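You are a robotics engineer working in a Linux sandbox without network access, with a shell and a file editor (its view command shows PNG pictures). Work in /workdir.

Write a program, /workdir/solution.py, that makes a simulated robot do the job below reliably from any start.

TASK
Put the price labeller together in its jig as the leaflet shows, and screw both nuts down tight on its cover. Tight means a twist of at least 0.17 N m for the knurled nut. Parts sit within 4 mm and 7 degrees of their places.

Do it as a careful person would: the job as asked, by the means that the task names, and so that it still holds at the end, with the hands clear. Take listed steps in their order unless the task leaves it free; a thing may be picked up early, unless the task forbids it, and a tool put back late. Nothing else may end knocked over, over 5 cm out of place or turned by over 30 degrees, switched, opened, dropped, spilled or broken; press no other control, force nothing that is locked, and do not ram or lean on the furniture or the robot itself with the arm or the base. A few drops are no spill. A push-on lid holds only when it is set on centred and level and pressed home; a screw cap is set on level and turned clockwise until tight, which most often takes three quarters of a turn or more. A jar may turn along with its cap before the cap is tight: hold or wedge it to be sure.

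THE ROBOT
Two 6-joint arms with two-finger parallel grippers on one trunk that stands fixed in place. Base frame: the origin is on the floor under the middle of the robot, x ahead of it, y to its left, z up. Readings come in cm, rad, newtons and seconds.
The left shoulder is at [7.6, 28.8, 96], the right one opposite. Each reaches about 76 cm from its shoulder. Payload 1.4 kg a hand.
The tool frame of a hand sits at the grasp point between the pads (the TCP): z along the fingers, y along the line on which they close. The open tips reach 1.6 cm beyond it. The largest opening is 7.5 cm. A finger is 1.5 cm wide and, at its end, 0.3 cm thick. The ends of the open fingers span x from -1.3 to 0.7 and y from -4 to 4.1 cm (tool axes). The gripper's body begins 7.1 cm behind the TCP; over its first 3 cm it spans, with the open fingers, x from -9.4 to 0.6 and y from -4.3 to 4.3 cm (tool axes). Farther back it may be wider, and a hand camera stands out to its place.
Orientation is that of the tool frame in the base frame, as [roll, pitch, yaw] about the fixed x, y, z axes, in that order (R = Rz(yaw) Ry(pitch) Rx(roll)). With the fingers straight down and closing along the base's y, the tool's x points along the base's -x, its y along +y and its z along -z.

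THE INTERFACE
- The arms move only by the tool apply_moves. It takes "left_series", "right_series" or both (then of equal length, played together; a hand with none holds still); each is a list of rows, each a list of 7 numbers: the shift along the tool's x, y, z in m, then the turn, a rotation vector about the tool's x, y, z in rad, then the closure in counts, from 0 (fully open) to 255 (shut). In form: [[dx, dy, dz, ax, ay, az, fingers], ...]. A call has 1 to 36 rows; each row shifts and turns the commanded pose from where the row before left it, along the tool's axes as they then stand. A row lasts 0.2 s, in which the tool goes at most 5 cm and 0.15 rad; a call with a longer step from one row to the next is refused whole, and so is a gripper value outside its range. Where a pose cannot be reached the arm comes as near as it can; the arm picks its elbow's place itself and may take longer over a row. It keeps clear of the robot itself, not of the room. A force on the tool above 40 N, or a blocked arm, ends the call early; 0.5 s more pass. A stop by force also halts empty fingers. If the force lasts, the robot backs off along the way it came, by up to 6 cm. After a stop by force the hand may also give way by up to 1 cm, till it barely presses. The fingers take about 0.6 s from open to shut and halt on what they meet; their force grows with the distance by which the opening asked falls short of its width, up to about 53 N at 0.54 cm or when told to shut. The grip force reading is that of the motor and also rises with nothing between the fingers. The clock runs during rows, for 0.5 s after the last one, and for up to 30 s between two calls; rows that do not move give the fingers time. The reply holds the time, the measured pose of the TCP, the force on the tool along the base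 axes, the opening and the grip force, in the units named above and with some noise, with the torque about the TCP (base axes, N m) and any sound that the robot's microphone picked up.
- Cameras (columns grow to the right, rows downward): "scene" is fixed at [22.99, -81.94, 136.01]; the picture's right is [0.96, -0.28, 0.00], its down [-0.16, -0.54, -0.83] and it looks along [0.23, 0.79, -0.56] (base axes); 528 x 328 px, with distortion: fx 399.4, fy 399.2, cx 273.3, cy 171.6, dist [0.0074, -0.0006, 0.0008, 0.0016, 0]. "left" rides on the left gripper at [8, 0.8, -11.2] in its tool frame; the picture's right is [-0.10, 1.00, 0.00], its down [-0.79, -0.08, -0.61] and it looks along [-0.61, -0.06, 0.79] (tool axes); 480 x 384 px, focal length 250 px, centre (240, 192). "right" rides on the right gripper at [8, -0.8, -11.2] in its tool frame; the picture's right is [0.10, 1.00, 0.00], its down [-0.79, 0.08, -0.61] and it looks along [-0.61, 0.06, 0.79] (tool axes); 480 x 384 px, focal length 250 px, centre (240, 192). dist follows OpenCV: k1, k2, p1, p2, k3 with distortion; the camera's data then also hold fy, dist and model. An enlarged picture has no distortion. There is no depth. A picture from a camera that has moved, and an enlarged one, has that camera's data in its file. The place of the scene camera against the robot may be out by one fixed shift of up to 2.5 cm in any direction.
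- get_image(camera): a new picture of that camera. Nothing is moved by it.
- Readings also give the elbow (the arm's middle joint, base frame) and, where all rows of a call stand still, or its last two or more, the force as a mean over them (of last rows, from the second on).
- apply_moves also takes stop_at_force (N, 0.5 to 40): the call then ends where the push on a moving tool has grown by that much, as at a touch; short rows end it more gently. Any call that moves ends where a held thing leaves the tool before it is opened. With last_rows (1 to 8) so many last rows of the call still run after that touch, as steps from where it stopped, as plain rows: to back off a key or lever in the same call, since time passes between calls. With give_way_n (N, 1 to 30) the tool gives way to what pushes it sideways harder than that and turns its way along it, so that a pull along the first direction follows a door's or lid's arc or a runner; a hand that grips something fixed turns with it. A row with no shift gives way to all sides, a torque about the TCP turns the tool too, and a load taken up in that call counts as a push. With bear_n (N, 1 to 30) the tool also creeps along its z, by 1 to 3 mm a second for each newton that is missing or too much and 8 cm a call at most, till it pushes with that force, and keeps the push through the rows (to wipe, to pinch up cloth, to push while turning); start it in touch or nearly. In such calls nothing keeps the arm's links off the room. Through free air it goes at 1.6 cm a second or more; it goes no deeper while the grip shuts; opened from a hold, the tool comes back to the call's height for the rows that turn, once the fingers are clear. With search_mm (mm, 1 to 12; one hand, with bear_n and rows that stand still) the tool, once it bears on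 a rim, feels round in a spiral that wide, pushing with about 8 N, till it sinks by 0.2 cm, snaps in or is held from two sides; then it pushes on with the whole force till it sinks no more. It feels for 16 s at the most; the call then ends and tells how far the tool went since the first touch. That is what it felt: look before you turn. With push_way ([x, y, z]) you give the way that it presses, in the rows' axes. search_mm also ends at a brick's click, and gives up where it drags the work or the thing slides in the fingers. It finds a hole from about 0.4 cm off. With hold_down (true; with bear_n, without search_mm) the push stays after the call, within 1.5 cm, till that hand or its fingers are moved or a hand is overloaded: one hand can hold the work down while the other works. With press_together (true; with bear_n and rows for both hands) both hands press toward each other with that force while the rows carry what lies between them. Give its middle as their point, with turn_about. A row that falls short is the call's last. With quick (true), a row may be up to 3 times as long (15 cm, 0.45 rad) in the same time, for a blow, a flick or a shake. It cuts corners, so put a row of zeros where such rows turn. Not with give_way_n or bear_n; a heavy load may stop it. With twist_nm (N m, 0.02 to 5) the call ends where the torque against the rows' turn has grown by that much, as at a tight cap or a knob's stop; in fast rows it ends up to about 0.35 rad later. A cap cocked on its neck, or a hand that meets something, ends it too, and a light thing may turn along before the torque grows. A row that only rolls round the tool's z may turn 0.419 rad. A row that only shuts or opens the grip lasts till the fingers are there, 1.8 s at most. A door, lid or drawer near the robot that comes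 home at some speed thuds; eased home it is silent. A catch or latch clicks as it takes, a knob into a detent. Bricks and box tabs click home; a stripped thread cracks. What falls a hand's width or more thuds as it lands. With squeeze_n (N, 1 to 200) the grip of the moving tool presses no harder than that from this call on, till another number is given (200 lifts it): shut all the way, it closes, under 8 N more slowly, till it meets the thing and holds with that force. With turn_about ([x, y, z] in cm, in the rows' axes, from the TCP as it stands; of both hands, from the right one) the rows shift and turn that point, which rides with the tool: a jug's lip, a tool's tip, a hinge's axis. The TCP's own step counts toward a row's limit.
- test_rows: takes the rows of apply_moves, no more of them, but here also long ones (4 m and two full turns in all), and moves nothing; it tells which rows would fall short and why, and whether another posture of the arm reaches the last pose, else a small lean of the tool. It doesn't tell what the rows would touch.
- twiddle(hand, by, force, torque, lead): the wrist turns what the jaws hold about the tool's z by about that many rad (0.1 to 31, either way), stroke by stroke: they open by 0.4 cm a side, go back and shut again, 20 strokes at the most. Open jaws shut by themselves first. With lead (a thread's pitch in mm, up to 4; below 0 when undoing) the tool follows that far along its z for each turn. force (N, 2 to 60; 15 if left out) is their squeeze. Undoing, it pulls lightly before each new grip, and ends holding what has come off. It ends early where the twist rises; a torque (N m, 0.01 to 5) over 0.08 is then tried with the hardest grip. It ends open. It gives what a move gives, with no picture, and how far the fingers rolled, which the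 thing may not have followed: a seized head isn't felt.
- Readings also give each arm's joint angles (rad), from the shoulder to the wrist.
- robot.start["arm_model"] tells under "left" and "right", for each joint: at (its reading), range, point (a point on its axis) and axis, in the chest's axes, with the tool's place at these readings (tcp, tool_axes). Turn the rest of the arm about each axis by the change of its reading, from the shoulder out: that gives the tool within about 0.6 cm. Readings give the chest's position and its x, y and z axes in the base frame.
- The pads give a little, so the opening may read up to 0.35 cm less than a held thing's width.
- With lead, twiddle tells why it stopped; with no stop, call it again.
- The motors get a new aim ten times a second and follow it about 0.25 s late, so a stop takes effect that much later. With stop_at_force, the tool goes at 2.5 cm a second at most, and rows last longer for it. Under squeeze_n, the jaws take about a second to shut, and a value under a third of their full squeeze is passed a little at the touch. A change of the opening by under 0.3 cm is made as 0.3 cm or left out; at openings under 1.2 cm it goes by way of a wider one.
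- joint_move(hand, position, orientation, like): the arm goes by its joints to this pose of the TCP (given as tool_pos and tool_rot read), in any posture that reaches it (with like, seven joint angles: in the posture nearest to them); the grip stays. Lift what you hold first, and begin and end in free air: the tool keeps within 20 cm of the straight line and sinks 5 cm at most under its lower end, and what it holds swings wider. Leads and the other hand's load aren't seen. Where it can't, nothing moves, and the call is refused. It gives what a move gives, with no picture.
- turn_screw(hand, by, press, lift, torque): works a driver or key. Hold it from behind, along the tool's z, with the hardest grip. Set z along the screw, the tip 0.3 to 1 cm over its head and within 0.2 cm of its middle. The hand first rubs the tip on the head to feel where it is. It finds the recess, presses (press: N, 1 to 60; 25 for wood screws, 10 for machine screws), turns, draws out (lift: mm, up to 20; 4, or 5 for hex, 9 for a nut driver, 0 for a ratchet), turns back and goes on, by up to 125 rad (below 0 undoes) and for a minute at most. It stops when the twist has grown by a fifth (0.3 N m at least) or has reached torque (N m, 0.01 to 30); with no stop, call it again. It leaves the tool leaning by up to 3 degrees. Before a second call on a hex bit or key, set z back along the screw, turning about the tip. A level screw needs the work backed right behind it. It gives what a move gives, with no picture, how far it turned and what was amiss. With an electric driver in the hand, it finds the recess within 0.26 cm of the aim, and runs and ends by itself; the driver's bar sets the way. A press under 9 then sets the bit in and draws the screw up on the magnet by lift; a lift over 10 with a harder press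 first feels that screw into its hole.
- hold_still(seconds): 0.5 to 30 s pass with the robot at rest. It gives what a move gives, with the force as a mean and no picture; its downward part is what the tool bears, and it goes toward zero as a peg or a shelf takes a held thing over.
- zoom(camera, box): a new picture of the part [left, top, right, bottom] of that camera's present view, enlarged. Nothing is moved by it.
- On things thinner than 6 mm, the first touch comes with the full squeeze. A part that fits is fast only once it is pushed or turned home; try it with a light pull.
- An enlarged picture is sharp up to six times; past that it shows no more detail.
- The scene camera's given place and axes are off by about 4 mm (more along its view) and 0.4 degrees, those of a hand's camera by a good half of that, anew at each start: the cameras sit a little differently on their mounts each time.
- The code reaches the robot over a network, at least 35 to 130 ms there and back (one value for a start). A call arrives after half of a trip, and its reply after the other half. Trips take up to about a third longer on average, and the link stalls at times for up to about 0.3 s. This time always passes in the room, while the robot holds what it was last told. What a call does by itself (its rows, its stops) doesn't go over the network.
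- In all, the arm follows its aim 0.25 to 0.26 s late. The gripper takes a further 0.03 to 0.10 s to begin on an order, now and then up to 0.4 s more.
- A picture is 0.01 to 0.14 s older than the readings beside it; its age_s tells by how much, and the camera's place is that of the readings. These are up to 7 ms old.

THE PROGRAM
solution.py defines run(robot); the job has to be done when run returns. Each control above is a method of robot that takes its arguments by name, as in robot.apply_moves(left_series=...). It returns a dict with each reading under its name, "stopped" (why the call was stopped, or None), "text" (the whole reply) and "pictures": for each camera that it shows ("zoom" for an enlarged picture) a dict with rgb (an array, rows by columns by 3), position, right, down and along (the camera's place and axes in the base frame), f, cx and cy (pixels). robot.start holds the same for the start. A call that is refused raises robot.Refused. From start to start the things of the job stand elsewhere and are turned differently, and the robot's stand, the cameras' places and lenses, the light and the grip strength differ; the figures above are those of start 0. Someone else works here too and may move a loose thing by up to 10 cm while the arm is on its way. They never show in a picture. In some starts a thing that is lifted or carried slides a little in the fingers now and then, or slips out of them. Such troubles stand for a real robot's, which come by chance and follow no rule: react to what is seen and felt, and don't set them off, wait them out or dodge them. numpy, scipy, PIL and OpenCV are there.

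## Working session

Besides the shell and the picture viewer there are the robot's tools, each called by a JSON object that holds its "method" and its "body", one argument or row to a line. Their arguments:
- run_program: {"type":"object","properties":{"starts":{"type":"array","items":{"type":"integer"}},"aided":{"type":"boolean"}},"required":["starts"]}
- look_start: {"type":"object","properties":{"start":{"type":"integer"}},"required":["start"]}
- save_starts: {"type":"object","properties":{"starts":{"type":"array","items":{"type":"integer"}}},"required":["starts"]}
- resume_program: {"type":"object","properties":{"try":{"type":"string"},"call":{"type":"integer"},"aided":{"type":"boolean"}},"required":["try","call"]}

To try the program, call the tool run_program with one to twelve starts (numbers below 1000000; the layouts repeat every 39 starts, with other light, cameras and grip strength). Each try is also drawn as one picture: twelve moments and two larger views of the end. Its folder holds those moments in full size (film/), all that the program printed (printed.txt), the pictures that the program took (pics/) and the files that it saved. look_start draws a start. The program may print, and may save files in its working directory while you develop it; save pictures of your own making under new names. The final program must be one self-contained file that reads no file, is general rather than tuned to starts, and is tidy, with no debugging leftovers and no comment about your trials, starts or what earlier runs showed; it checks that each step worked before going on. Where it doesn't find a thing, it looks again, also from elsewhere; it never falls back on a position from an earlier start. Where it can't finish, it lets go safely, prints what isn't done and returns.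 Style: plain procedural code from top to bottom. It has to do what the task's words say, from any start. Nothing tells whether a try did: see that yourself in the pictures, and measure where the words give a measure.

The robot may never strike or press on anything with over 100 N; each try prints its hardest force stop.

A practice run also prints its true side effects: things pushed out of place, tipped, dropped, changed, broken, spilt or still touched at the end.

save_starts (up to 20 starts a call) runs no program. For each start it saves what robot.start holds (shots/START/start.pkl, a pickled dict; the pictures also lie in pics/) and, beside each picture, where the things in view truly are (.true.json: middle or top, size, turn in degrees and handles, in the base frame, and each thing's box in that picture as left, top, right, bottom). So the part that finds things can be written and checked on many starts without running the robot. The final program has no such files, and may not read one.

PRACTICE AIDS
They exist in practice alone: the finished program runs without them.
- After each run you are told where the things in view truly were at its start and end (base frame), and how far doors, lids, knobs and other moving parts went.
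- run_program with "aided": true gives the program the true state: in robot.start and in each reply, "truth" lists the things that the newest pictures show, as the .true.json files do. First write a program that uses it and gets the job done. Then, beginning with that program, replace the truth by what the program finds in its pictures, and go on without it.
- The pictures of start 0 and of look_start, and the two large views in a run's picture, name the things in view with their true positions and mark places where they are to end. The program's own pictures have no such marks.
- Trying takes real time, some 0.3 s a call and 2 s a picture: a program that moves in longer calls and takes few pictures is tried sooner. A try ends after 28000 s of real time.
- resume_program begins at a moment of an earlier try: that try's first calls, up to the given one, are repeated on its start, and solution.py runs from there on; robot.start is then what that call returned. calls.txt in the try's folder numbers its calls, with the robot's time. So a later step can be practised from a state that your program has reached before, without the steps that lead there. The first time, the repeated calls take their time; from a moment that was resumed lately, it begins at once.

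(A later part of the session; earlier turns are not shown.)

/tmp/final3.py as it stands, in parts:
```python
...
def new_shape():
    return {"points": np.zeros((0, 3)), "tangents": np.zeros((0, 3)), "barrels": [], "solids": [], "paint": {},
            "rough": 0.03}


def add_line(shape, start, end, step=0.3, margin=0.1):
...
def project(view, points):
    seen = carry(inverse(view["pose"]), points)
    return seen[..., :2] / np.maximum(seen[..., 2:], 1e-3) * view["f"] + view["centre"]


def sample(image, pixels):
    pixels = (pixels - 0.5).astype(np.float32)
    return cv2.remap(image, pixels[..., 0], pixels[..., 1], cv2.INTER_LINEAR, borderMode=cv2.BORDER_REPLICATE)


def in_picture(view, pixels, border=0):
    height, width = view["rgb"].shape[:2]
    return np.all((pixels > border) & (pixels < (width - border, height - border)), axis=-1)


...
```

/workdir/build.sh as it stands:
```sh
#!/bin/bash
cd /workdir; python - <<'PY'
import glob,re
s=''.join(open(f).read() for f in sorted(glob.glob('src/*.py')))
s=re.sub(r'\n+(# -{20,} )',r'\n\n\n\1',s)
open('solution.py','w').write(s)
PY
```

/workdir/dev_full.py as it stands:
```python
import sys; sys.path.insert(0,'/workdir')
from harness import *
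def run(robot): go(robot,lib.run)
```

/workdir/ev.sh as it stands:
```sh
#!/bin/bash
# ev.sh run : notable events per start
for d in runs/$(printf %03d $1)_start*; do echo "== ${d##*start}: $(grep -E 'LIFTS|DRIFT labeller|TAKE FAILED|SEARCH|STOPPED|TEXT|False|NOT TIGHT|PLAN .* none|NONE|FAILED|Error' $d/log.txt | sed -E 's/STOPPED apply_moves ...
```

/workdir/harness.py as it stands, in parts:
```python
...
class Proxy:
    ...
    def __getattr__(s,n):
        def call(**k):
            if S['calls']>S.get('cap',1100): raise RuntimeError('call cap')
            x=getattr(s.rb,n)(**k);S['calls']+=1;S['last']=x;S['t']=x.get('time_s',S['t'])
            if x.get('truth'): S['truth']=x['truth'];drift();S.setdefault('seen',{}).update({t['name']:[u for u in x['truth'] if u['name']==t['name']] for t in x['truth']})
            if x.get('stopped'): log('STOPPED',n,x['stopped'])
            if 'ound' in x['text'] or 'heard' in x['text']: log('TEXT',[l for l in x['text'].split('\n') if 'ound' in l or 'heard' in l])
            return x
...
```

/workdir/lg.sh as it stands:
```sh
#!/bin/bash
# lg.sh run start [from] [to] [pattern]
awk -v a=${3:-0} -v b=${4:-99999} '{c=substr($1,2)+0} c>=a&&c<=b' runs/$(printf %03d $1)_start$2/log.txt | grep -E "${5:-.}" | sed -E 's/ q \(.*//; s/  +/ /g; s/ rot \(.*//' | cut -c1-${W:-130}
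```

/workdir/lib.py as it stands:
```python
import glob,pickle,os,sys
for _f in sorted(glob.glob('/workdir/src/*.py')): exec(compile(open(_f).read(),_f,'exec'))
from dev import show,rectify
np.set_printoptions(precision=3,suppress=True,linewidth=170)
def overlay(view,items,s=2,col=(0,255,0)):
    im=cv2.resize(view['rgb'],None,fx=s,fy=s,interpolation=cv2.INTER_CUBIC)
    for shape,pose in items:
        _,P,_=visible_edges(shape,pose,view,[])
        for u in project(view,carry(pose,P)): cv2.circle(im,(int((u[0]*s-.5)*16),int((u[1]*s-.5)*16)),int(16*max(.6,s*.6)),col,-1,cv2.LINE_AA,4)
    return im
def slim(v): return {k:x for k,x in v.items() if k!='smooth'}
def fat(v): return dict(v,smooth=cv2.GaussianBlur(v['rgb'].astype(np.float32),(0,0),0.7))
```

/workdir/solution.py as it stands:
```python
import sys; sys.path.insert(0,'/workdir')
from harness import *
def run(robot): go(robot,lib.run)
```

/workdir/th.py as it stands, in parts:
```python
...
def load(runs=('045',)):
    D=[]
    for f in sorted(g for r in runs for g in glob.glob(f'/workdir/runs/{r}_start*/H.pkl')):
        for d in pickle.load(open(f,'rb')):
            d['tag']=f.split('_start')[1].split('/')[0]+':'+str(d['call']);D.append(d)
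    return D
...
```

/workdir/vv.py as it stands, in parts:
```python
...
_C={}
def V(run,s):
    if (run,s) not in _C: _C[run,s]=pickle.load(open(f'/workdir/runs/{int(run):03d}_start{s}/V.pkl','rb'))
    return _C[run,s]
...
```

```bash
cd /workdir && ./build.sh && cp solution.py /tmp/final3.py && rm -rf /tmp/src_final3 && cp -r src /tmp/src_final3 && awk 'length>120' solution.py | wc -l
cp dev_full.py solution.py
```

```text
0
```

{"method": "run_program", "body": {
  "starts": [34,112,156,157,158,159,160,161,162,163,164,165],
  "aided": true
}}

```text
start 34: the program ran to its end; ended at 1711 s after 796 calls; force stops 0; side effects: none; picture: runs/051_start34/film.png
truly, at the start (base frame, cm): label roll middle [64.1, 14.6, 75.1], turned -98.0 degrees; feed wheel middle [45.6, 6.1, 75.8], turned 81.0 degrees; ink roller middle [28.6, 6.8, 75.8], turned -45.0 degrees; print head middle [38.8, 13.3, 75.9], turned -30.0 degrees; return spring middle [31.0, 25.1, 75.4], turned 102.0 degrees; squeeze lever middle [21.7, 22.8, 75.6], turned -70.0 degrees; labeller cover middle [35.6, -44.0, 76.1], turned 155.0 degrees; knurled nut middle [22.8, -17.0, 74.6], turned 57.0 degrees; knurled nut middle [51.6, -7.4, 74.6], turned 74.0 degrees; labeller case middle [41.2, -13.9, 77.3], turned -90.0 degrees; labeller jig middle [41.0, -14.0, 75.2], turned -90.0 degrees; labeller parts board middle [37.5, 15.3, 75.2], turned -89.0 degrees; cover board middle [37.6, -43.5, 74.8], turned -89.0 degrees; labeller leaflet middle [67.0, -18.1, 87.3], turned -82.0 degrees
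truly, at the end (base frame, cm): label roll middle [42.5, -12.2, 76.8], turned -118.0 degrees; feed wheel middle [38.3, -8.8, 76.7], turned 91.0 degrees; print head middle [42.3, -6.3, 76.8], turned -90.0 degrees; squeeze lever middle [37.5, -18.8, 76.7], turned -89.0 degrees; labeller cover middle [41.1, -13.9, 78.4], turned -89.0 degrees; knurled nut middle [42.6, -24.2, 79.0], turned -34.0 degrees; knurled nut middle [44.5, -3.4, 79.0], turned 85.0 degrees; cover board middle [37.6, -43.5, 74.8], turned -89.0 degrees; bleach ticket middle [43.6, 47.2, 77.1], turned -90.0 degrees; toilet cleaner ticket middle [48.4, 47.2, 77.1], turned -90.0 degrees; ticket board middle [46.0, 52.0, 75.0], turned -90.0 degrees; small toilet cleaner bottle middle [56.6, 40.1, 82.9], turned 78.0 degrees; labeller parts board middle [37.5, 15.3, 75.2], turned -89.0 degrees; cistern block box middle [51.0, -63.5, 78.1], turned -86.0 degrees; labeller jig middle [41.0, -14.0, 75.2], turned -90.0 degrees; labeller case middle [41.2, -14.0, 77.3], turned -90.0 degrees
truly, parts that move: yellow display tray left inner wall turns from 90 (shut) to 0 (open) degrees: 0 at the start, 0 to 0 on the way, 0 at the end
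The labeller is put together and both nuts are tight.
VERDICT head 1 roller 1 wheel 1 lever 0 spring 2 roll 2 cover 1 nut 0 nut 0 796

start 112: the program ran to its end; ended at 1709 s after 808 calls; force stops 0; side effects: none; picture: runs/051_start112/film.png
truly, at the start (base frame, cm): label roll middle [64.1, 14.6, 75.1], turned -98.0 degrees; feed wheel middle [45.6, 6.1, 75.8], turned 81.0 degrees; ink roller middle [28.6, 6.8, 75.8], turned -45.0 degrees; print head middle [38.8, 13.3, 75.9], turned -30.0 degrees; return spring middle [31.0, 25.1, 75.4], turned 102.0 degrees; squeeze lever middle [21.6, 22.8, 75.6], turned -70.0 degrees; labeller cover middle [35.6, -44.0, 76.1], turned 155.0 degrees; knurled nut middle [22.8, -17.0, 74.6], turned 57.0 degrees; knurled nut middle [51.6, -7.4, 74.6], turned 74.0 degrees; labeller parts board middle [37.5, 15.3, 75.2], turned -89.0 degrees; labeller case middle [41.2, -13.9, 77.3], turned -90.0 degrees; labeller jig middle [41.0, -14.0, 75.2], turned -90.0 degrees; cover board middle [37.6, -43.5, 74.8], turned -89.0 degrees; labeller leaflet middle [67.1, -18.1, 87.3], turned -82.0 degrees
truly, at the end (base frame, cm): label roll middle [42.6, -12.2, 76.8], turned -114.0 degrees; feed wheel middle [38.4, -8.7, 76.7], turned 86.0 degrees; print head middle [42.3, -6.2, 76.8], turned -90.0 degrees; squeeze lever middle [37.4, -18.7, 76.7], turned -91.0 degrees; labeller cover middle [41.2, -13.9, 78.4], turned -90.0 degrees; knurled nut middle [42.6, -24.2, 79.0], turned -28.0 degrees; knurled nut middle [44.5, -3.4, 79.0], turned 76.0 degrees; cover board middle [37.6, -43.5, 74.8], turned -89.0 degrees; labeller parts board middle [37.5, 15.3, 75.2], turned -89.0 degrees; cistern block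 box middle [51.0, -63.5, 78.1], turned -86.0 degrees; labeller jig middle [41.0, -14.0, 75.2], turned -90.0 degrees; labeller case middle [41.2, -13.9, 77.3], turned -90.0 degrees; small bathroom cleaner bottle middle [64.4, 40.2, 82.9], turned -84.0 degrees; delivery tray middle [60.5, 49.0, 75.1], turned -90.0 degrees
truly, parts that move: yellow display tray left inner wall turns from 90 (shut) to 0 (open) degrees: 0 at the start, 0 to 0 on the way, 0 at the end; yellow display tray left back ear turns from 90 (shut) to 0 (open) degrees: 0 at the start, 0 to 0 on the way, 0 at the end; yellow display tray left wall top turns from 90 (shut) to 0 (open) degrees: 0 at the start, 0 to 0 on the way, 0 at the end; yellow display tray left front ear turns from 90 (shut) to 0 (open) degrees: 0 at the start, 0 to 0 on the way, 0 at the end
The labeller is put together and both nuts are tight.
VERDICT head 1 roller 1 wheel 1 lever 1 spring 1 roll 1 cover 0 nut 0 nut 0 808

start 156: the program ran to its end; ended at 2227 s after 1097 calls; force stops 0; side effects: none; picture: runs/051_start156/film.png
truly, at the start (base frame, cm): label roll middle [69.9, 25.2, 75.6], turned -19.0 degrees; feed wheel middle [35.4, 15.9, 75.0], turned -136.0 degrees; ink roller middle [35.4, 27.7, 75.0], turned 15.0 degrees; print head middle [55.0, 25.5, 75.9], turned -90.0 degrees; return spring middle [36.5, 4.5, 74.6], turned 179.0 degrees; squeeze lever middle [41.7, -6.1, 75.0], turned -68.0 degrees; labeller cover middle [53.5, -38.6, 76.1], turned 1.0 degrees; knurled nut middle [34.8, -4.0, 74.6], turned -125.0 degrees; knurled nut middle [66.2, -11.6, 74.6], turned -49.0 degrees; labeller parts board middle [53.5, 21.0, 75.2], turned -90.0 degrees; cover board middle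 [53.4, -35.3, 74.8], turned -89.0 degrees; labeller case middle [56.2, -8.9, 77.3], turned -90.0 degrees; labeller jig middle [56.0, -9.0, 75.2], turned -90.0 degrees
truly, at the end (base frame, cm): label roll middle [57.6, -7.4, 76.8], turned -46.0 degrees; print head middle [57.3, -1.4, 76.8], turned -90.0 degrees; squeeze lever middle [52.5, -13.9, 76.7], turned -90.0 degrees; labeller cover middle [56.3, -9.1, 78.4], turned -90.0 degrees; knurled nut middle [59.5, 1.6, 79.0], turned -113.0 degrees; knurled nut middle [57.6, -19.2, 79.0], turned -65.0 degrees; cover board middle [53.4, -35.3, 74.8], turned -89.0 degrees; bleach ticket middle [58.6, 52.2, 77.1], turned -90.0 degrees; labeller parts board middle [53.5, 21.0, 75.2], turned -90.0 degrees
truly, parts that move: yellow display tray left inner wall turns from 90 (shut) to 0 (open) degrees: 0 at the start, 0 to 0 on the way, 0 at the end; yellow display tray left front ear turns from 90 (shut) to 0 (open) degrees: 0 at the start, 0 to 0 on the way, 0 at the end; yellow display tray left back ear turns from 90 (shut) to 0 (open) degrees: 0 at the start, 0 to 0 on the way, 0 at the end; yellow display tray left outer wall turns from 90 (shut) to 0 (open) degrees: 0 at the start, 0 to 0 on the way, 0 at the end; yellow display tray left wall top turns from 90 (shut) to 0 (open) degrees: 0 at the start, 0 to 0 on the way, 0 at the end
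The labeller is put together and both nuts are tight.
VERDICT head 1 roller 1 wheel 1 lever 1 spring 1 roll 1 cover 1 nut 0 nut 0 1097

start 157: the program ran to its end; ended at 1781 s after 863 calls; force stops 0; side effects: none; picture: runs/051_start157/film.png
truly, at the start (base frame, cm): label roll middle [30.2, 34.7, 75.1], turned 155.0 degrees; feed wheel middle [47.7, 39.8, 75.8], turned -62.0 degrees; ink roller middle [74.1, 29.6, 75.0], turned 89.0 degrees; print head middle [52.3, 32.8, 75.9], turned 127.0 degrees; return spring middle [39.8, 21.6, 75.4], turned 0.0 degrees; squeeze lever middle [49.5, 19.2, 75.0], turned -6.0 degrees; labeller cover middle [47.0, -30.3, 76.1], turned -3.0 degrees; knurled nut middle [61.2, -14.5, 74.6], turned 145.0 degrees; cover board middle [47.3, -27.0, 74.8], turned -93.0 degrees; cistern block box middle [61.0, -48.5, 78.1], turned -86.0 degrees; labeller parts board middle [48.5, 31.0, 75.2], turned -90.0 degrees; bleach ticket middle [53.6, 62.2, 77.1], turned -90.0 degrees; yellow display tray left front ear middle [56.1, -63.9, 74.1], turned to 0.0 degrees (shut 90.0, open 0.0); toilet cleaner ticket middle [58.4, 62.2, 77.1], turned -90.0 degrees; bathroom cleaner ticket middle [53.6, 71.8, 77.1], turned -90.0 degrees; ticket board middle [56.0, 67.0, 75.0], turned -90.0 degrees
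truly, at the end (base frame, cm): ink roller middle [48.3, 10.3, 76.7], turned 50.0 degrees; print head middle [52.3, 8.8, 76.8], turned -90.0 degrees; return spring middle [52.6, -4.4, 77.3], turned -90.0 degrees; squeeze lever middle [47.6, -3.8, 76.7], turned -89.0 degrees; labeller cover middle [51.2, 1.1, 78.4], turned -89.0 degrees; knurled nut middle [52.6, -9.2, 79.0], turned -156.0 degrees; knurled nut middle [54.5, 11.6, 79.0], turned 159.0 degrees; labeller parts board middle [48.5, 31.1, 75.2], turned -90.0 degrees; cover board middle [47.3, -27.0, 74.8], turned -93.0 degrees; bleach ticket middle [53.6, 62.2, 77.1], turned -90.0 degrees; cistern block box middle [61.0, -48.5, 78.1], turned -86.0 degrees; toilet cleaner ticket middle [58.4, 62.2, 77.1], turned -90.0 degrees
truly, parts that move: yellow display tray left front ear turns from 90 (shut) to 0 (open) degrees: 0 at the start, 0 to 0 on the way, 0 at the end; yellow display tray left inner wall turns from 90 (shut) to 0 (open) degrees: 0 at the start, 0 to 0 on the way, 0 at the end; yellow display tray left wall top turns from 90 (shut) to 0 (open) degrees: 0 at the start, 0 to 0 on the way, 0 at the end; yellow display tray left outer wall turns from 90 (shut) to 0 (open) degrees: 0 at the start, 0 to 0 on the way, 0 at the end
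The labeller is put together and both nuts are tight.
VERDICT head 1 roller 1 wheel 1 lever 2 spring 1 roll 1 cover 0 nut 0 nut 0 863

start 158: the program ran to its end; ended at 1857 s after 905 calls; force stops 0; side effects: none; picture: runs/051_start158/film.png
truly, at the start (base frame, cm): label roll middle [56.4, 26.5, 75.9], turned -105.0 degrees; feed wheel middle [72.3, 20.9, 75.0], turned 132.0 degrees; ink roller middle [65.7, 28.5, 75.8], turned -102.0 degrees; print head middle [49.4, 18.2, 75.9], turned -1.0 degrees; return spring middle [45.2, -2.3, 74.6], turned 135.0 degrees; squeeze lever middle [39.7, 20.4, 75.8], turned 97.0 degrees; labeller cover middle [48.1, -34.8, 76.1], turned 166.0 degrees; knurled nut middle [63.8, -31.8, 75.4], turned 24.0 degrees; knurled nut middle [42.5, -21.6, 74.6], turned 114.0 degrees; labeller jig middle [56.0, -9.0, 75.2], turned -90.0 degrees; labeller case middle [56.2, -8.9, 77.3], turned -90.0 degrees; cover board middle [51.3, -38.2, 74.8], turned -86.0 degrees; bleach ticket middle [58.6, 52.2, 77.1], turned -90.0 degrees; labeller parts board middle [50.3, 21.5, 75.2], turned -94.0 degrees; toilet cleaner ticket middle [63.4, 52.2, 77.1], turned -90.0 degrees; ticket board middle [61.0, 57.0, 75.0], turned -90.0 degrees
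truly, at the end (base frame, cm): label roll middle [57.5, -7.4, 76.8], turned -125.0 degrees; feed wheel middle [53.4, -3.7, 76.7], turned 118.0 degrees; ink roller middle [53.3, 0.3, 76.7], turned -122.0 degrees; print head middle [57.3, -1.3, 76.8], turned -90.0 degrees; return spring middle [57.6, -14.5, 77.3], turned -90.0 degrees; squeeze lever middle [52.4, -13.8, 76.7], turned -91.0 degrees; labeller cover middle [56.1, -9.0, 78.4], turned -89.0 degrees; knurled nut middle [57.6, -19.2, 79.0], turned 37.0 degrees; knurled nut middle [59.5, 1.6, 79.0], turned 124.0 degrees; cover board middle [51.3, -38.2, 74.8], turned -86.0 degrees; labeller parts board middle [50.3, 21.5, 75.2], turned -94.0 degrees
truly, parts that move: yellow display tray left inner wall turns from 90 (shut) to 0 (open) degrees: 0 at the start, 0 to 0 on the way, 0 at the end; yellow display tray left front ear turns from 90 (shut) to 0 (open) degrees: 0 at the start, 0 to 0 on the way, 0 at the end; yellow display tray left outer wall turns from 90 (shut) to 0 (open) degrees: 0 at the start, 0 to 0 on the way, 0 at the end; yellow display tray left back ear turns from 90 (shut) to 0 (open) degrees: 0 at the start, 0 to 0 on the way, 0 at the end; yellow display tray left wall top turns from 90 (shut) to 0 (open) degrees: 0 at the start, 0 to 0 on the way, 0 at the end
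The labeller is put together and both nuts are tight.
VERDICT head 1 roller 1 wheel 1 lever 1 spring 1 roll 1 cover 1 nut 0 nut 0 905

start 159: the program ran to its end; ended at 1856 s after 909 calls; force stops 0; side effects: none; picture: runs/051_start159/film.png
truly, at the start (base frame, cm): label roll middle [38.6, 16.1, 75.9], turned 85.0 degrees; feed wheel middle [69.0, 29.5, 75.0], turned -59.0 degrees; ink roller middle [43.9, 19.3, 75.8], turned 87.0 degrees; print head middle [50.8, 22.9, 75.9], turned -167.0 degrees; return spring middle [35.4, 28.8, 75.4], turned 59.0 degrees; squeeze lever middle [29.3, 30.8, 75.0], turned 100.0 degrees; labeller cover middle [47.7, -36.7, 76.1], turned 180.0 degrees; knurled nut middle [49.5, -20.7, 74.6], turned 2.0 degrees; knurled nut middle [41.3, -23.8, 75.2], turned -64.0 degrees; labeller jig middle [51.0, -4.0, 75.2], turned -90.0 degrees; labeller case middle [51.2, -3.9, 77.3], turned -90.0 degrees; bleach ticket middle [53.6, 57.2, 77.1], turned -90.0 degrees; labeller parts board middle [48.5, 26.0, 75.2], turned -90.0 degrees; cover board middle [47.6, -34.5, 74.8], turned -93.0 degrees; toilet cleaner ticket middle [58.4, 57.2, 77.1], turned -90.0 degrees; bathroom cleaner ticket middle [53.6, 66.8, 77.1], turned -90.0 degrees
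truly, at the end (base frame, cm): label roll middle [52.6, -2.4, 76.8], turned 62.0 degrees; feed wheel middle [48.4, 1.2, 76.7], turned -69.0 degrees; ink roller middle [48.3, 5.2, 76.7], turned 91.0 degrees; print head middle [52.3, 3.7, 76.8], turned -90.0 degrees; squeeze lever middle [47.5, -8.9, 76.7], turned -89.0 degrees; labeller cover middle [51.2, -4.1, 78.4], turned -89.0 degrees; knurled nut middle [54.5, 6.5, 79.0], turned 28.0 degrees; knurled nut middle [52.6, -14.3, 79.0], turned -97.0 degrees; cover board middle [47.6, -34.5, 74.8], turned -93.0 degrees; labeller parts board middle [48.5, 26.0, 75.2], turned -90.0 degrees; cistern block box middle [61.0, -53.5, 78.1], turned -86.0 degrees; ticket board middle [56.0, 62.0, 75.0], turned -90.0 degrees
truly, parts that move: yellow display tray left inner wall turns from 90 (shut) to 0 (open) degrees: 0 at the start, 0 to 0 on the way, 0 at the end; yellow display tray left outer wall turns from 90 (shut) to 0 (open) degrees: 0 at the start, 0 to 0 on the way, 0 at the end; yellow display tray left back ear turns from 90 (shut) to 0 (open) degrees: 0 at the start, 0 to 0 on the way, 0 at the end; yellow display tray left wall top turns from 90 (shut) to 0 (open) degrees: 0 at the start, 0 to 0 on the way, 0 at the end; yellow display tray left front ear turns from 90 (shut) to 0 (open) degrees: 0 at the start, 0 to 0 on the way, 0 at the end
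The labeller is put together and both nuts are tight.
VERDICT head 1 roller 1 wheel 1 lever 1 spring 1 roll 1 cover 1 nut 0 nut 0 909

start 160: the program ran to its end; ended at 1747 s after 830 calls; force stops 0; side effects: none; picture: runs/051_start160/film.png
truly, at the start (base frame, cm): label roll middle [29.4, 43.2, 75.6], turned 174.0 degrees; feed wheel middle [30.0, 8.9, 75.0], turned -106.0 degrees; ink roller middle [38.5, 23.9, 75.8], turned -39.0 degrees; print head middle [34.8, 28.5, 75.9], turned 119.0 degrees; return spring middle [54.7, 28.4, 74.6], turned -94.0 degrees; squeeze lever middle [45.0, 45.0, 75.0], turned 1.0 degrees; labeller cover middle [35.5, -33.5, 76.1], turned 2.0 degrees; knurled nut middle [26.3, -13.1, 74.6], turned -44.0 degrees; knurled nut middle [43.4, -23.7, 75.4], turned 48.0 degrees; labeller parts board middle [37.7, 31.8, 75.2], turned -90.0 degrees; labeller jig middle [41.0, 1.0, 75.2], turned -90.0 degrees; labeller case middle [41.2, 1.1, 77.3], turned -90.0 degrees; cover board middle [35.4, -30.2, 74.8], turned -88.0 degrees; labeller leaflet middle [67.0, 1.6, 87.3], turned -83.0 degrees; small toilet cleaner bottle middle [56.6, 55.1, 82.9], turned 78.0 degrees
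truly, at the end (base frame, cm): return spring middle [42.6, -4.6, 77.3], turned 90.0 degrees; squeeze lever middle [37.5, -3.8, 76.7], turned -89.0 degrees; labeller cover middle [41.2, 1.0, 78.4], turned -89.0 degrees; knurled nut middle [44.5, 11.6, 79.0], turned -12.0 degrees; knurled nut middle [42.6, -9.2, 79.0], turned 58.0 degrees; cover board middle [35.4, -30.2, 74.8], turned -88.0 degrees; labeller parts board middle [37.7, 31.8, 75.2], turned -90.0 degrees; cistern block box middle [51.0, -48.5, 78.1], turned -86.0 degrees; bleach ticket middle [43.6, 62.2, 77.1], turned -90.0 degrees; small toilet cleaner bottle middle [56.6, 55.1, 82.9], turned 78.0 degrees; yellow display tray left front ear middle [46.1, -63.9, 74.1], turned to 0.0 degrees (shut 90.0, open 0.0); cistern block box middle [60.0, -48.0, 78.1], turned -96.0 degrees; ticket board middle [46.0, 67.0, 75.0], turned -90.0 degrees; bathroom cleaner ticket middle [43.6, 71.8, 77.1], turned -90.0 degrees; small floor cleaner bottle middle [56.6, 64.0, 82.9], turned -100.0 degrees; yellow display tray left inner wall middle [55.5, -58.1, 74.1], turned to 0.0 degrees (shut 90.0, open 0.0)
truly, parts that move: yellow display tray left front ear turns from 90 (shut) to 0 (open) degrees: 0 at the start, 0 to 0 on the way, 0 at the end; yellow display tray left inner wall turns from 90 (shut) to 0 (open) degrees: 0 at the start, 0 to 0 on the way, 0 at the end; yellow display tray left back ear turns from 90 (shut) to 0 (open) degrees: 0 at the start, 0 to 0 on the way, 0 at the end; yellow display tray left wall top turns from 90 (shut) to 0 (open) degrees: 0 at the start, 0 to 0 on the way, 0 at the end
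The labeller is put together and both nuts are tight.
VERDICT head 0 roller 1 wheel 1 lever 0 spring 1 roll 1 cover 0 nut 0 nut 0 830

start 161: the program ran to its end; ended at 1899 s after 896 calls; force stops 0; side effects: none; picture: runs/051_start161/film.png
truly, at the start (base frame, cm): label roll middle [44.3, 21.8, 75.9], turned 147.0 degrees; feed wheel middle [35.7, 21.0, 75.0], turned -112.0 degrees; ink roller middle [37.0, 4.1, 75.0], turned 152.0 degrees; print head middle [51.8, 16.2, 75.9], turned 173.0 degrees; return spring middle [63.2, 10.4, 75.2], turned 86.0 degrees; squeeze lever middle [43.8, 32.6, 74.7], turned -6.0 degrees; labeller cover middle [53.4, -42.3, 76.1], turned 0.0 degrees; knurled nut middle [39.6, -21.9, 74.6], turned 177.0 degrees; knurled nut middle [67.6, -26.0, 74.6], turned -100.0 degrees; labeller jig middle [56.0, -9.0, 75.2], turned -90.0 degrees; labeller case middle [56.2, -8.9, 77.3], turned -90.0 degrees; bleach ticket middle [58.6, 52.2, 77.1], turned -90.0 degrees; labeller parts board middle [53.5, 21.0, 75.2], turned -90.0 degrees; bathroom cleaner ticket middle [58.6, 61.8, 77.1], turned -90.0 degrees; toilet cleaner ticket middle [63.4, 52.2, 77.1], turned -90.0 degrees; ticket board middle [61.0, 57.0, 75.0], turned -90.0 degrees
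truly, at the end (base frame, cm): label roll middle [57.6, -7.4, 76.8], turned 125.0 degrees; ink roller middle [53.3, 0.2, 76.7], turned 174.0 degrees; print head middle [57.3, -1.4, 76.8], turned -90.0 degrees; return spring middle [57.6, -14.5, 77.3], turned -90.0 degrees; squeeze lever middle [52.5, -13.9, 76.7], turned -89.0 degrees; labeller cover middle [56.3, -9.0, 78.4], turned -89.0 degrees; knurled nut middle [59.5, 1.6, 79.0], turned -169.0 degrees; knurled nut middle [57.6, -19.2, 79.0], turned -104.0 degrees; cover board middle [53.5, -39.0, 74.8], turned -90.0 degrees; bleach ticket middle [58.6, 52.2, 77.1], turned -90.0 degrees; labeller parts board middle [53.5, 21.0, 75.2], turned -90.0 degrees; bathroom cleaner ticket middle [58.6, 61.8, 77.1], turned -90.0 degrees
truly, parts that move: yellow display tray left inner wall turns from 90 (shut) to 0 (open) degrees: 0 at the start, 0 to 0 on the way, 0 at the end; yellow display tray left back ear turns from 90 (shut) to 0 (open) degrees: 0 at the start, 0 to 0 on the way, 0 at the end; yellow display tray left outer wall turns from 90 (shut) to 0 (open) degrees: 0 at the start, 0 to 0 on the way, 0 at the end; yellow display tray left front ear turns from 90 (shut) to 0 (open) degrees: 0 at the start, 0 to 0 on the way, 0 at the end; yellow display tray left wall top turns from 90 (shut) to 0 (open) degrees: 0 at the start, 0 to 0 on the way, 0 at the end
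The labeller is put together and both nuts are tight.
VERDICT head 1 roller 1 wheel 1 lever 1 spring 1 roll 1 cover 1 nut 0 nut 0 896

start 162: the program ran to its end; ended at 1827 s after 854 calls; force stops 0; side effects: none; picture: runs/051_start162/film.png
truly, at the start (base frame, cm): label roll middle [55.1, 18.7, 75.6], turned 27.0 degrees; feed wheel middle [25.3, 3.7, 75.0], turned -134.0 degrees; ink roller middle [52.3, -13.0, 75.0], turned 75.0 degrees; print head middle [41.8, 19.6, 75.9], turned 32.0 degrees; return spring middle [56.5, 30.4, 74.6], turned 64.0 degrees; squeeze lever middle [28.5, 31.5, 75.7], turned -85.0 degrees; labeller cover middle [37.9, -41.6, 76.1], turned 4.0 degrees; knurled nut middle [51.0, -29.1, 75.4], turned 86.0 degrees; knurled nut middle [28.1, -19.5, 74.6], turned 174.0 degrees; labeller jig middle [41.0, -9.0, 75.2], turned -90.0 degrees; labeller case middle [41.2, -8.9, 77.3], turned -90.0 degrees; cover board middle [37.8, -38.3, 74.8], turned -86.0 degrees; labeller parts board middle [38.5, 21.0, 75.2], turned -90.0 degrees; labeller leaflet middle [67.2, -8.2, 87.3], turned -90.0 degrees
truly, at the end (base frame, cm): label roll middle [42.5, -7.2, 76.8], turned 5.0 degrees; ink roller middle [38.3, 0.3, 76.7], turned 90.0 degrees; print head middle [42.3, -1.2, 76.8], turned -90.0 degrees; return spring middle [42.5, -14.4, 77.3], turned -90.0 degrees; squeeze lever middle [37.4, -13.7, 76.7], turned -90.0 degrees; labeller cover middle [41.2, -8.8, 78.4], turned -89.0 degrees; knurled nut middle [42.6, -19.2, 79.0], turned 92.0 degrees; knurled nut middle [44.5, 1.6, 79.0], turned 159.0 degrees; cover board middle [37.8, -38.3, 74.8], turned -86.0 degrees; bleach ticket middle [43.6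, 52.2, 77.1], turned -90.0 degrees; toilet cleaner ticket middle [48.4, 52.2, 77.1], turned -90.0 degrees; bathroom cleaner ticket middle [43.6, 61.8, 77.1], turned -90.0 degrees; ticket board middle [46.0, 57.0, 75.0], turned -90.0 degrees; labeller parts board middle [38.5, 21.0, 75.2], turned -90.0 degrees; small toilet cleaner bottle middle [56.6, 45.1, 82.9], turned 78.0 degrees; floor cleaner ticket middle [48.4, 61.8, 77.1], turned -90.0 degrees
truly, parts that move: yellow display tray left inner wall turns from 90 (shut) to 0 (open) degrees: 0 at the start, 0 to 0 on the way, 0 at the end; yellow display tray left wall top turns from 90 (shut) to 0 (open) degrees: 0 at the start, 0 to 0 on the way, 0 at the end; yellow display tray left outer wall turns from 90 (shut) to 0 (open) degrees: 0 at the start, 0 to 0 on the way, 0 at the end
The labeller is put together and both nuts are tight.
VERDICT head 1 roller 1 wheel 1 lever 1 spring 1 roll 1 cover 1 nut 0 nut 0 854

start 163: the program ran to its end; ended at 1732 s after 848 calls; force stops 0; side effects: none; picture: runs/051_start163/film.png
truly, at the start (base frame, cm): label roll middle [60.8, 43.3, 75.5], turned -17.0 degrees; feed wheel middle [48.5, 36.9, 75.8], turned -167.0 degrees; ink roller middle [41.3, 12.3, 75.0], turned 136.0 degrees; print head middle [55.5, 29.5, 75.9], turned 86.0 degrees; return spring middle [36.1, 16.9, 74.6], turned 58.0 degrees; squeeze lever middle [37.2, 30.3, 75.7], turned 32.0 degrees; labeller cover middle [51.5, -30.9, 76.1], turned 2.0 degrees; knurled nut middle [38.2, -1.1, 74.6], turned 71.0 degrees; knurled nut middle [64.6, -18.8, 75.4], turned -79.0 degrees; cover board middle [51.4, -27.6, 74.8], turned -88.0 degrees; labeller jig middle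 [56.0, 1.0, 75.2], turned -90.0 degrees; labeller parts board middle [53.5, 31.0, 75.2], turned -90.0 degrees; labeller case middle [56.2, 1.1, 77.3], turned -90.0 degrees
truly, at the end (base frame, cm): ink roller middle [53.4, 10.2, 76.7], turned 162.0 degrees; print head middle [57.4, 8.6, 76.8], turned -90.0 degrees; squeeze lever middle [52.5, -3.9, 76.7], turned -89.0 degrees; labeller cover middle [56.1, 1.0, 78.4], turned -90.0 degrees; knurled nut middle [59.5, 11.6, 79.0], turned 76.0 degrees; knurled nut middle [57.6, -9.2, 79.0], turned -77.0 degrees; labeller parts board middle [53.5, 31.0, 75.2], turned -90.0 degrees; cover board middle [51.4, -27.6, 74.8], turned -88.0 degrees
truly, parts that move: yellow display tray left inner wall turns from 90 (shut) to 0 (open) degrees: 0 at the start, 0 to 0 on the way, 0 at the end; yellow display tray left wall top turns from 90 (shut) to 0 (open) degrees: 0 at the start, 0 to 0 on the way, 0 at the end; yellow display tray left front ear turns from 90 (shut) to 0 (open) degrees: 0 at the start, 0 to 0 on the way, 0 at the end; yellow display tray left outer wall turns from 90 (shut) to 0 (open) degrees: 0 at the start, 0 to 0 on the way, 0 at the end
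The labeller is put together and both nuts are tight.
VERDICT head 1 roller 1 wheel 1 lever 1 spring 1 roll 1 cover 1 nut 0 nut 0 848

start 164: the program ran to its end; ended at 1780 s after 824 calls; force stops 0; side effects: none; picture: runs/051_start164/film.png
truly, at the start (base frame, cm): label roll middle [55.0, 32.9, 75.7], turned 91.0 degrees; feed wheel middle [45.2, 30.8, 75.8], turned -132.0 degrees; ink roller middle [37.8, 16.9, 75.8], turned 64.0 degrees; print head middle [41.9, 23.2, 75.9], turned -112.0 degrees; return spring middle [62.7, 24.5, 74.6], turned 120.0 degrees; squeeze lever middle [30.7, -1.2, 75.0], turned -114.0 degrees; labeller cover middle [42.4, -41.4, 76.1], turned 2.0 degrees; knurled nut middle [35.0, -50.4, 74.6], turned -50.0 degrees; knurled nut middle [32.0, -12.8, 74.6], turned 10.0 degrees; labeller parts board middle [42.8, 21.4, 75.2], turned -89.0 degrees; labeller jig middle [46.0, -9.0, 75.2], turned -90.0 degrees; labeller case middle [46.2, -8.9, 77.3], turned -90.0 degrees; cover board middle [42.3, -38.1, 74.8], turned -88.0 degrees; small toilet cleaner bottle middle [61.6, 45.1, 82.9], turned 78.0 degrees; bleach ticket middle [48.6, 52.2, 77.1], turned -90.0 degrees; toilet cleaner ticket middle [53.4, 52.2, 77.1], turned -90.0 degrees
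truly, at the end (base frame, cm): label roll middle [47.6, -7.2, 76.8], turned -31.0 degrees; print head middle [47.3, -1.2, 76.8], turned -90.0 degrees; return spring middle [47.6, -14.5, 77.3], turned 90.0 degrees; squeeze lever middle [42.3, -13.7, 76.7], turned -91.0 degrees; labeller cover middle [46.2, -8.9, 78.4], turned -90.0 degrees; knurled nut middle [47.6, -19.1, 79.0], turned 21.0 degrees; knurled nut middle [49.5, 1.7, 79.0], turned -1.0 degrees; cover board middle [42.3, -38.1, 74.8], turned -88.0 degrees; labeller parts board middle [42.8, 21.4, 75.2], turned -89.0 degrees; toilet cleaner ticket middle [53.4, 52.2, 77.1], turned -90.0 degrees; ticket board middle [51.0, 57.0, 75.0], turned -90.0 degrees; small toilet cleaner bottle middle [61.6, 45.1, 82.9], turned 78.0 degrees; cistern block box middle [56.0, -58.5, 78.1], turned -86.0 degrees; small floor cleaner bottle middle [61.6, 54.0, 82.9], turned -100.0 degrees
truly, parts that move: yellow display tray left inner wall turns from 90 (shut) to 0 (open) degrees: 0 at the start, 0 to 0 on the way, 0 at the end; yellow display tray left wall top turns from 90 (shut) to 0 (open) degrees: 0 at the start, 0 to 0 on the way, 0 at the end; yellow display tray left outer wall turns from 90 (shut) to 0 (open) degrees: 0 at the start, 0 to 0 on the way, 0 at the end; yellow display tray left back ear turns from 90 (shut) to 0 (open) degrees: 0 at the start, 0 to 0 on the way, 0 at the end; yellow display tray left front ear turns from 90 (shut) to 0 (open) degrees: 0 at the start, 0 to 0 on the way, 0 at the end
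The labeller is put together and both nuts are tight.
VERDICT head 1 roller 1 wheel 1 lever 2 spring 1 roll 1 cover 0 nut 0 nut 0 824

start 165: the program ran to its end; ended at 1865 s after 878 calls; force stops 0; side effects: none; picture: runs/051_start165/film.png
truly, at the start (base frame, cm): label roll middle [56.7, 16.7, 75.9], turned -81.0 degrees; feed wheel middle [44.1, 2.5, 75.0], turned -150.0 degrees; ink roller middle [34.5, 8.9, 75.0], turned -148.0 degrees; print head middle [55.3, 25.6, 75.9], turned 105.0 degrees; return spring middle [42.5, 16.5, 75.4], turned -174.0 degrees; squeeze lever middle [42.1, 34.2, 75.8], turned 10.0 degrees; labeller cover middle [50.6, -35.2, 76.1], turned -6.0 degrees; knurled nut middle [37.7, -8.4, 74.6], turned 140.0 degrees; knurled nut middle [52.6, -22.5, 75.4], turned -115.0 degrees; cover board middle [51.0, -31.9, 74.8], turned -96.0 degrees; labeller jig middle [56.0, -4.0, 75.2], turned -90.0 degrees; labeller case middle [56.2, -3.9, 77.3], turned -90.0 degrees; bleach ticket middle [58.6, 57.2, 77.1], turned -90.0 degrees; labeller parts board middle [53.5, 26.0, 75.2], turned -90.0 degrees
truly, at the end (base frame, cm): label roll middle [57.5, -2.3, 76.8], turned -89.0 degrees; feed wheel middle [53.4, 1.3, 76.7], turned -121.0 degrees; print head middle [57.3, 3.7, 76.8], turned -90.0 degrees; return spring middle [57.6, -9.6, 77.3], turned -90.0 degrees; squeeze lever middle [52.5, -8.8, 76.7], turned -89.0 degrees; labeller cover middle [56.2, -4.0, 78.4], turned -89.0 degrees; knurled nut middle [59.6, 6.6, 79.0], turned 149.0 degrees; knurled nut middle [57.6, -14.2, 79.0], turned -119.0 degrees; cover board middle [51.0, -31.9, 74.8], turned -96.0 degrees; labeller parts board middle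 [53.5, 26.1, 75.2], turned -90.0 degrees; bleach ticket middle [58.6, 57.2, 77.1], turned -90.0 degrees
truly, parts that move: yellow display tray left inner wall turns from 90 (shut) to 0 (open) degrees: 0 at the start, 0 to 0 on the way, 0 at the end; yellow display tray left wall top turns from 90 (shut) to 0 (open) degrees: 0 at the start, 0 to 0 on the way, 0 at the end; yellow display tray left front ear turns from 90 (shut) to 0 (open) degrees: 0 at the start, 0 to 0 on the way, 0 at the end; yellow display tray left outer wall turns from 90 (shut) to 0 (open) degrees: 0 at the start, 0 to 0 on the way, 0 at the end
The labeller is put together and both nuts are tight.
VERDICT head 1 roller 1 wheel 1 lever 0 spring 1 roll 1 cover 0 nut 0 nut 0 878
```

```bash
cd /workdir && cp /tmp/final3.py solution.py; ./ev.sh 51; grep -h SURVEY runs/051_start*/log.txt
```

```text
== 112: 
== 156: [382] insert False;[544] SEARCH roll True;[895] sight nut 0.00 NONE;
== 157: [654] STOP the held thing left th;[654] pick nut False;
== 158: [190] sight head 0.01 NONE;[192] sight head 0.02 NONE;[194] sight head 0.00 NONE;[194] TAKE FAILED head;[194] pick head False;[207] SEARCH head True;
== 159: [682] STOP the held thing left th;[683] pick nut False;[697] SEARCH nut True;[701] sight nut 0.05 NONE;[703] sight nut 0.05 NONE;[705] sight nut 0.05 NONE;[705] TAKE FAILED nut;[705] pick nut False;[716] SEARCH nut True;
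== 160: [217] sight roller 0.00 NONE;[219] sight roller 0.04 NONE;[221] sight roller 0.04 NONE;[221] TAKE FAILED roller;[221] pick roller False;[232] SEARCH roller True;
== 161: 
== 162: [169] sight head 0.00 NONE;[171] sight head 0.00 NONE;[173] sight head 0.00 NONE;[173] TAKE FAILED head;[173] pick head False;[184] SEARCH head True;[422] STOP the held thing left th;[422] pick cover False;[436] SEARCH cover True;[444] STOP the held thing left th;[444] pick cover False;
== 163: [497] DRIFT labeller cover [ 56.4 1. 78.4 -90. ] [;[538] DRIFT labeller cover [ 56.1 1.2 78.4 -90. ] ;[552] DRIFT labeller cover [ 56.2 0.9 78.4 -90. ] ;
== 164: 
== 165: [249] sight wheel 0.09 NONE;[251] sight wheel 0.06 NONE;[253] sight wheel 0.00 NONE;[253] TAKE FAILED wheel;[253] pick wheel False;[265] SEARCH wheel True;
== 34: 
[165] SURVEY []
[183] SURVEY ['roll unfound']
[163] SURVEY []
[165] SURVEY ['spring off (-2.2,-0.9,0.0) yaw 180 tilt 0/0', 'cover off (-2.0,-1.2,-0.0) yaw -1 tilt 0/0', 'nut off (-2.0,-0.9,-0.0) yaw 96 tilt 0/0', 'nut off (-2.2,-1.3,-0.0) yaw 54 tilt 0/0']
[167] SURVEY []
[163] SURVEY []
[165] SURVEY []
[165] SURVEY []
[163] SURVEY []
[165] SURVEY []
[163] SURVEY []
[165] SURVEY []
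```

```bash
cd /workdir && export OMP_NUM_THREADS=1 OPENBLAS_NUM_THREADS=1
cat > t68.py <<'E'
from vv import *
import vv
edge=new_shape();add_line(edge,(17,-46,89.3),(17,46,89.3),.5)
for d in sorted(glob.glob('runs/05[01]_start*'))+sorted(glob.glob('runs/047_start*')):
    run,s=int(d[5:8]),d.split('start')[1];sc=pickle.load(open(d+'/scene_0.pkl','rb'));E=V(run,s)
    tj=next(t['centre'] for e in E for t in e['truth'] or [] if t['name']=='labeller jig');off=sc['jig'][:2,3]-tj[:2]-(.0,.0);xs={'left':[],'right':[]}
    for e in E:
        if not 60<e['call']<170: continue
        v=fat(e['view']);g=v['smooth'].mean(2);Y=np.arange(-45,45,.5);X=np.arange(12,22,.05)
        P=np.stack(np.broadcast_arrays(X[None],Y[:,None],89.3),2);u=project(v,P)
        ok=(in_picture(v,u,3)&((P-v['pose'][:3,3])@v['pose'][:3,2]>2)).all(1)
        if v['pose'][0,3]>16 or ok.sum()<6:
            X=np.arange(14,20,.05);P=np.stack(np.broadcast_arrays(X[None],Y[:,None],89.3),2);u=project(v,P);ok=(in_picture(v,u,3)&((P-v['pose'][:3,3])@v['pose'][:3,2]>2)).all(1)
        if ok.sum()<6: continue
        prof=np.median(sample(g,u[ok]),0);dd=np.gradient(ndimage.gaussian_filter1d(prof,2));k=dd.argmax()
        if dd[k]>3: xs[e['hand']].append((round(X[k],1),int(v['pose'][0,3])))
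    print(run,s,'off',off.round(1),'R-L',sc['arms'][1]['errors'][10:12].round(1),[f'{a}@{b}' for a,b in xs['left'][:3]],[f'{a}@{b}' for a,b in xs['right'][:3]],flush=True);vv._C.clear()
E
python t68.py 2>&1 | tr -d "'" | cut -c1-130
```

```text
50 112 off [-0.2  0.2] R-L [-0.2 -0.3] [19.0@25] [18.8@24, 17.8@21]
50 114 off [0.5 0.4] R-L [1.1 0.3] [19.6@24] [19.5@25, 18.6@22]
50 34 off [-0.3  0.1] R-L [-0.3 -0.3] [18.3@22] [18.9@24]
50 36 off [0.5 0.4] R-L [1.1 0.3] [19.5@24] [19.5@25, 18.7@22]
50 73 off [-0.3  0.1] R-L [-0.3 -0.3] [18.3@22] [17.9@22]
50 75 off [0.5 0.5] R-L [1.1 0.3] [19.8@25] []
51 112 off [-0.3  0.2] R-L [-0.2 -0.3] [19.0@25] [18.9@25, 17.9@21]
51 156 off [0.3 0.6] R-L [ 1.3 -0.1] [] []
51 157 off [-0.6  0.2] R-L [0.8 0.1] [] []
51 158 off [-2.  -1.1] R-L [-2.2 -0.7] [] []
51 159 off [-0.7 -0.4] R-L [-0.  -0.3] [] []
51 160 off [-0.9  0.7] R-L [0.6 0.5] [18.0@23] [17.9@23]
51 161 off [-0.7  0.5] R-L [-1.5  0.2] [] []
51 162 off [ 0.3 -0.1] R-L [-0.3 -0.4] [19.1@24] [18.4@21]
51 163 off [-0.5  0.4] R-L [-0.5  0.3] [] []
51 164 off [0.6 0. ] R-L [ 2.  -0.2] [] []
51 165 off [-0.4 -0.1] R-L [ 0.  -0.4] [] []
51 34 off [-0.3  0.1] R-L [-0.2 -0.4] [18.3@22] [18.8@24]
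47 59 off [ 1.1 -0. ] R-L [ 0. -0.] [] []
47 60 off [-0.4 -0.6] R-L [-0.8 -0.3] [] []
47 61 off [-0.4 -0.1] R-L [-0.3 -0.4] [] []
47 62 off [-0.3 -0.3] R-L [-0.8 -0.4] [] []
47 63 off [-0.5  0.5] R-L [0.1 0.2] [16.5@12] []
47 64 off [-0.9 -0.4] R-L [-2.2 -0.7] [] []
47 65 off [-0.4 -0.5] R-L [ 0.3 -0.6] [] []
47 66 off [-0.4  0.5] R-L [ 0.8 -0.2] [] []
47 67 off [0.3 0.3] R-L [ 0.8 -0. ] [] []
47 68 off [0.3 0.7] R-L [1.9 0. ] [] []
47 88 off [ 0.5 -0.5] R-L [ 1.4 -0.6] [] []
47 97 off [-0.7  0.2] R-L [-0.1 -0.2] [] [18.1@23]
```

```bash
cd /workdir && sed -i "s/S.get('cap',1100)/S.get('cap',1700)/" harness.py && cp dev_full.py solution.py; ./lg.sh 51 156 280 560 'PLAN|insert|SEARCH|DONE|identify' | cut -c1-100 | head -30; df -h /workdir | tail -1
```

```text
[302] insert True
[314] identify feed wheel 0.99 (-2.6,5.3,2.6) y-132 T0
[314] DONE wheel (-0.4,-0.2,-0.1) t=575
[314] PLAN lever right cost 0.3 pitch 5 open 2.3 seat
[382] insert False
[394] identify lever 0.88 (-14.6,2.9,1.1) y22 T1
[394] PLAN lever right cost 0.6 pitch 7 open 2.3 seat
[414] insert True
[426] identify lever 0.94 (-3.5,-4.8,2.5) y0 T1
[426] DONE lever (0.3,-0.5,-0.7) t=763
[426] PLAN spring right cost 1.9 pitch 14 open 2.4 seat
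[446] insert True
[459] identify spring 0.83 (1.7,-5.4,3.2) y0 T0
[459] DONE spring (0.6,0.5,-0.2) t=826
[519] identify label roll 0.20 (-26.5,2.5,3.2) y-135 T84
[523] identify label roll 0.02 (1.5,-34.0,3.2) y129 T89
[528] identify label roll 0.32 (-16.4,34.2,2.8) y180 T84
[533] identify label roll 0.04 (5.5,-19.0,3.2) y-147 T88
[539] identify label roll 0.15 (18.3,-12.3,2.9) y157 T89
[544] identify label roll 0.86 (14.0,34.0,1.6) y178 T12
[544] SEARCH roll True
[544] PLAN roll left cost 1.4 pitch 43 open 6.8 seat
/dev/vda        252G   11G   71G  14% /
```

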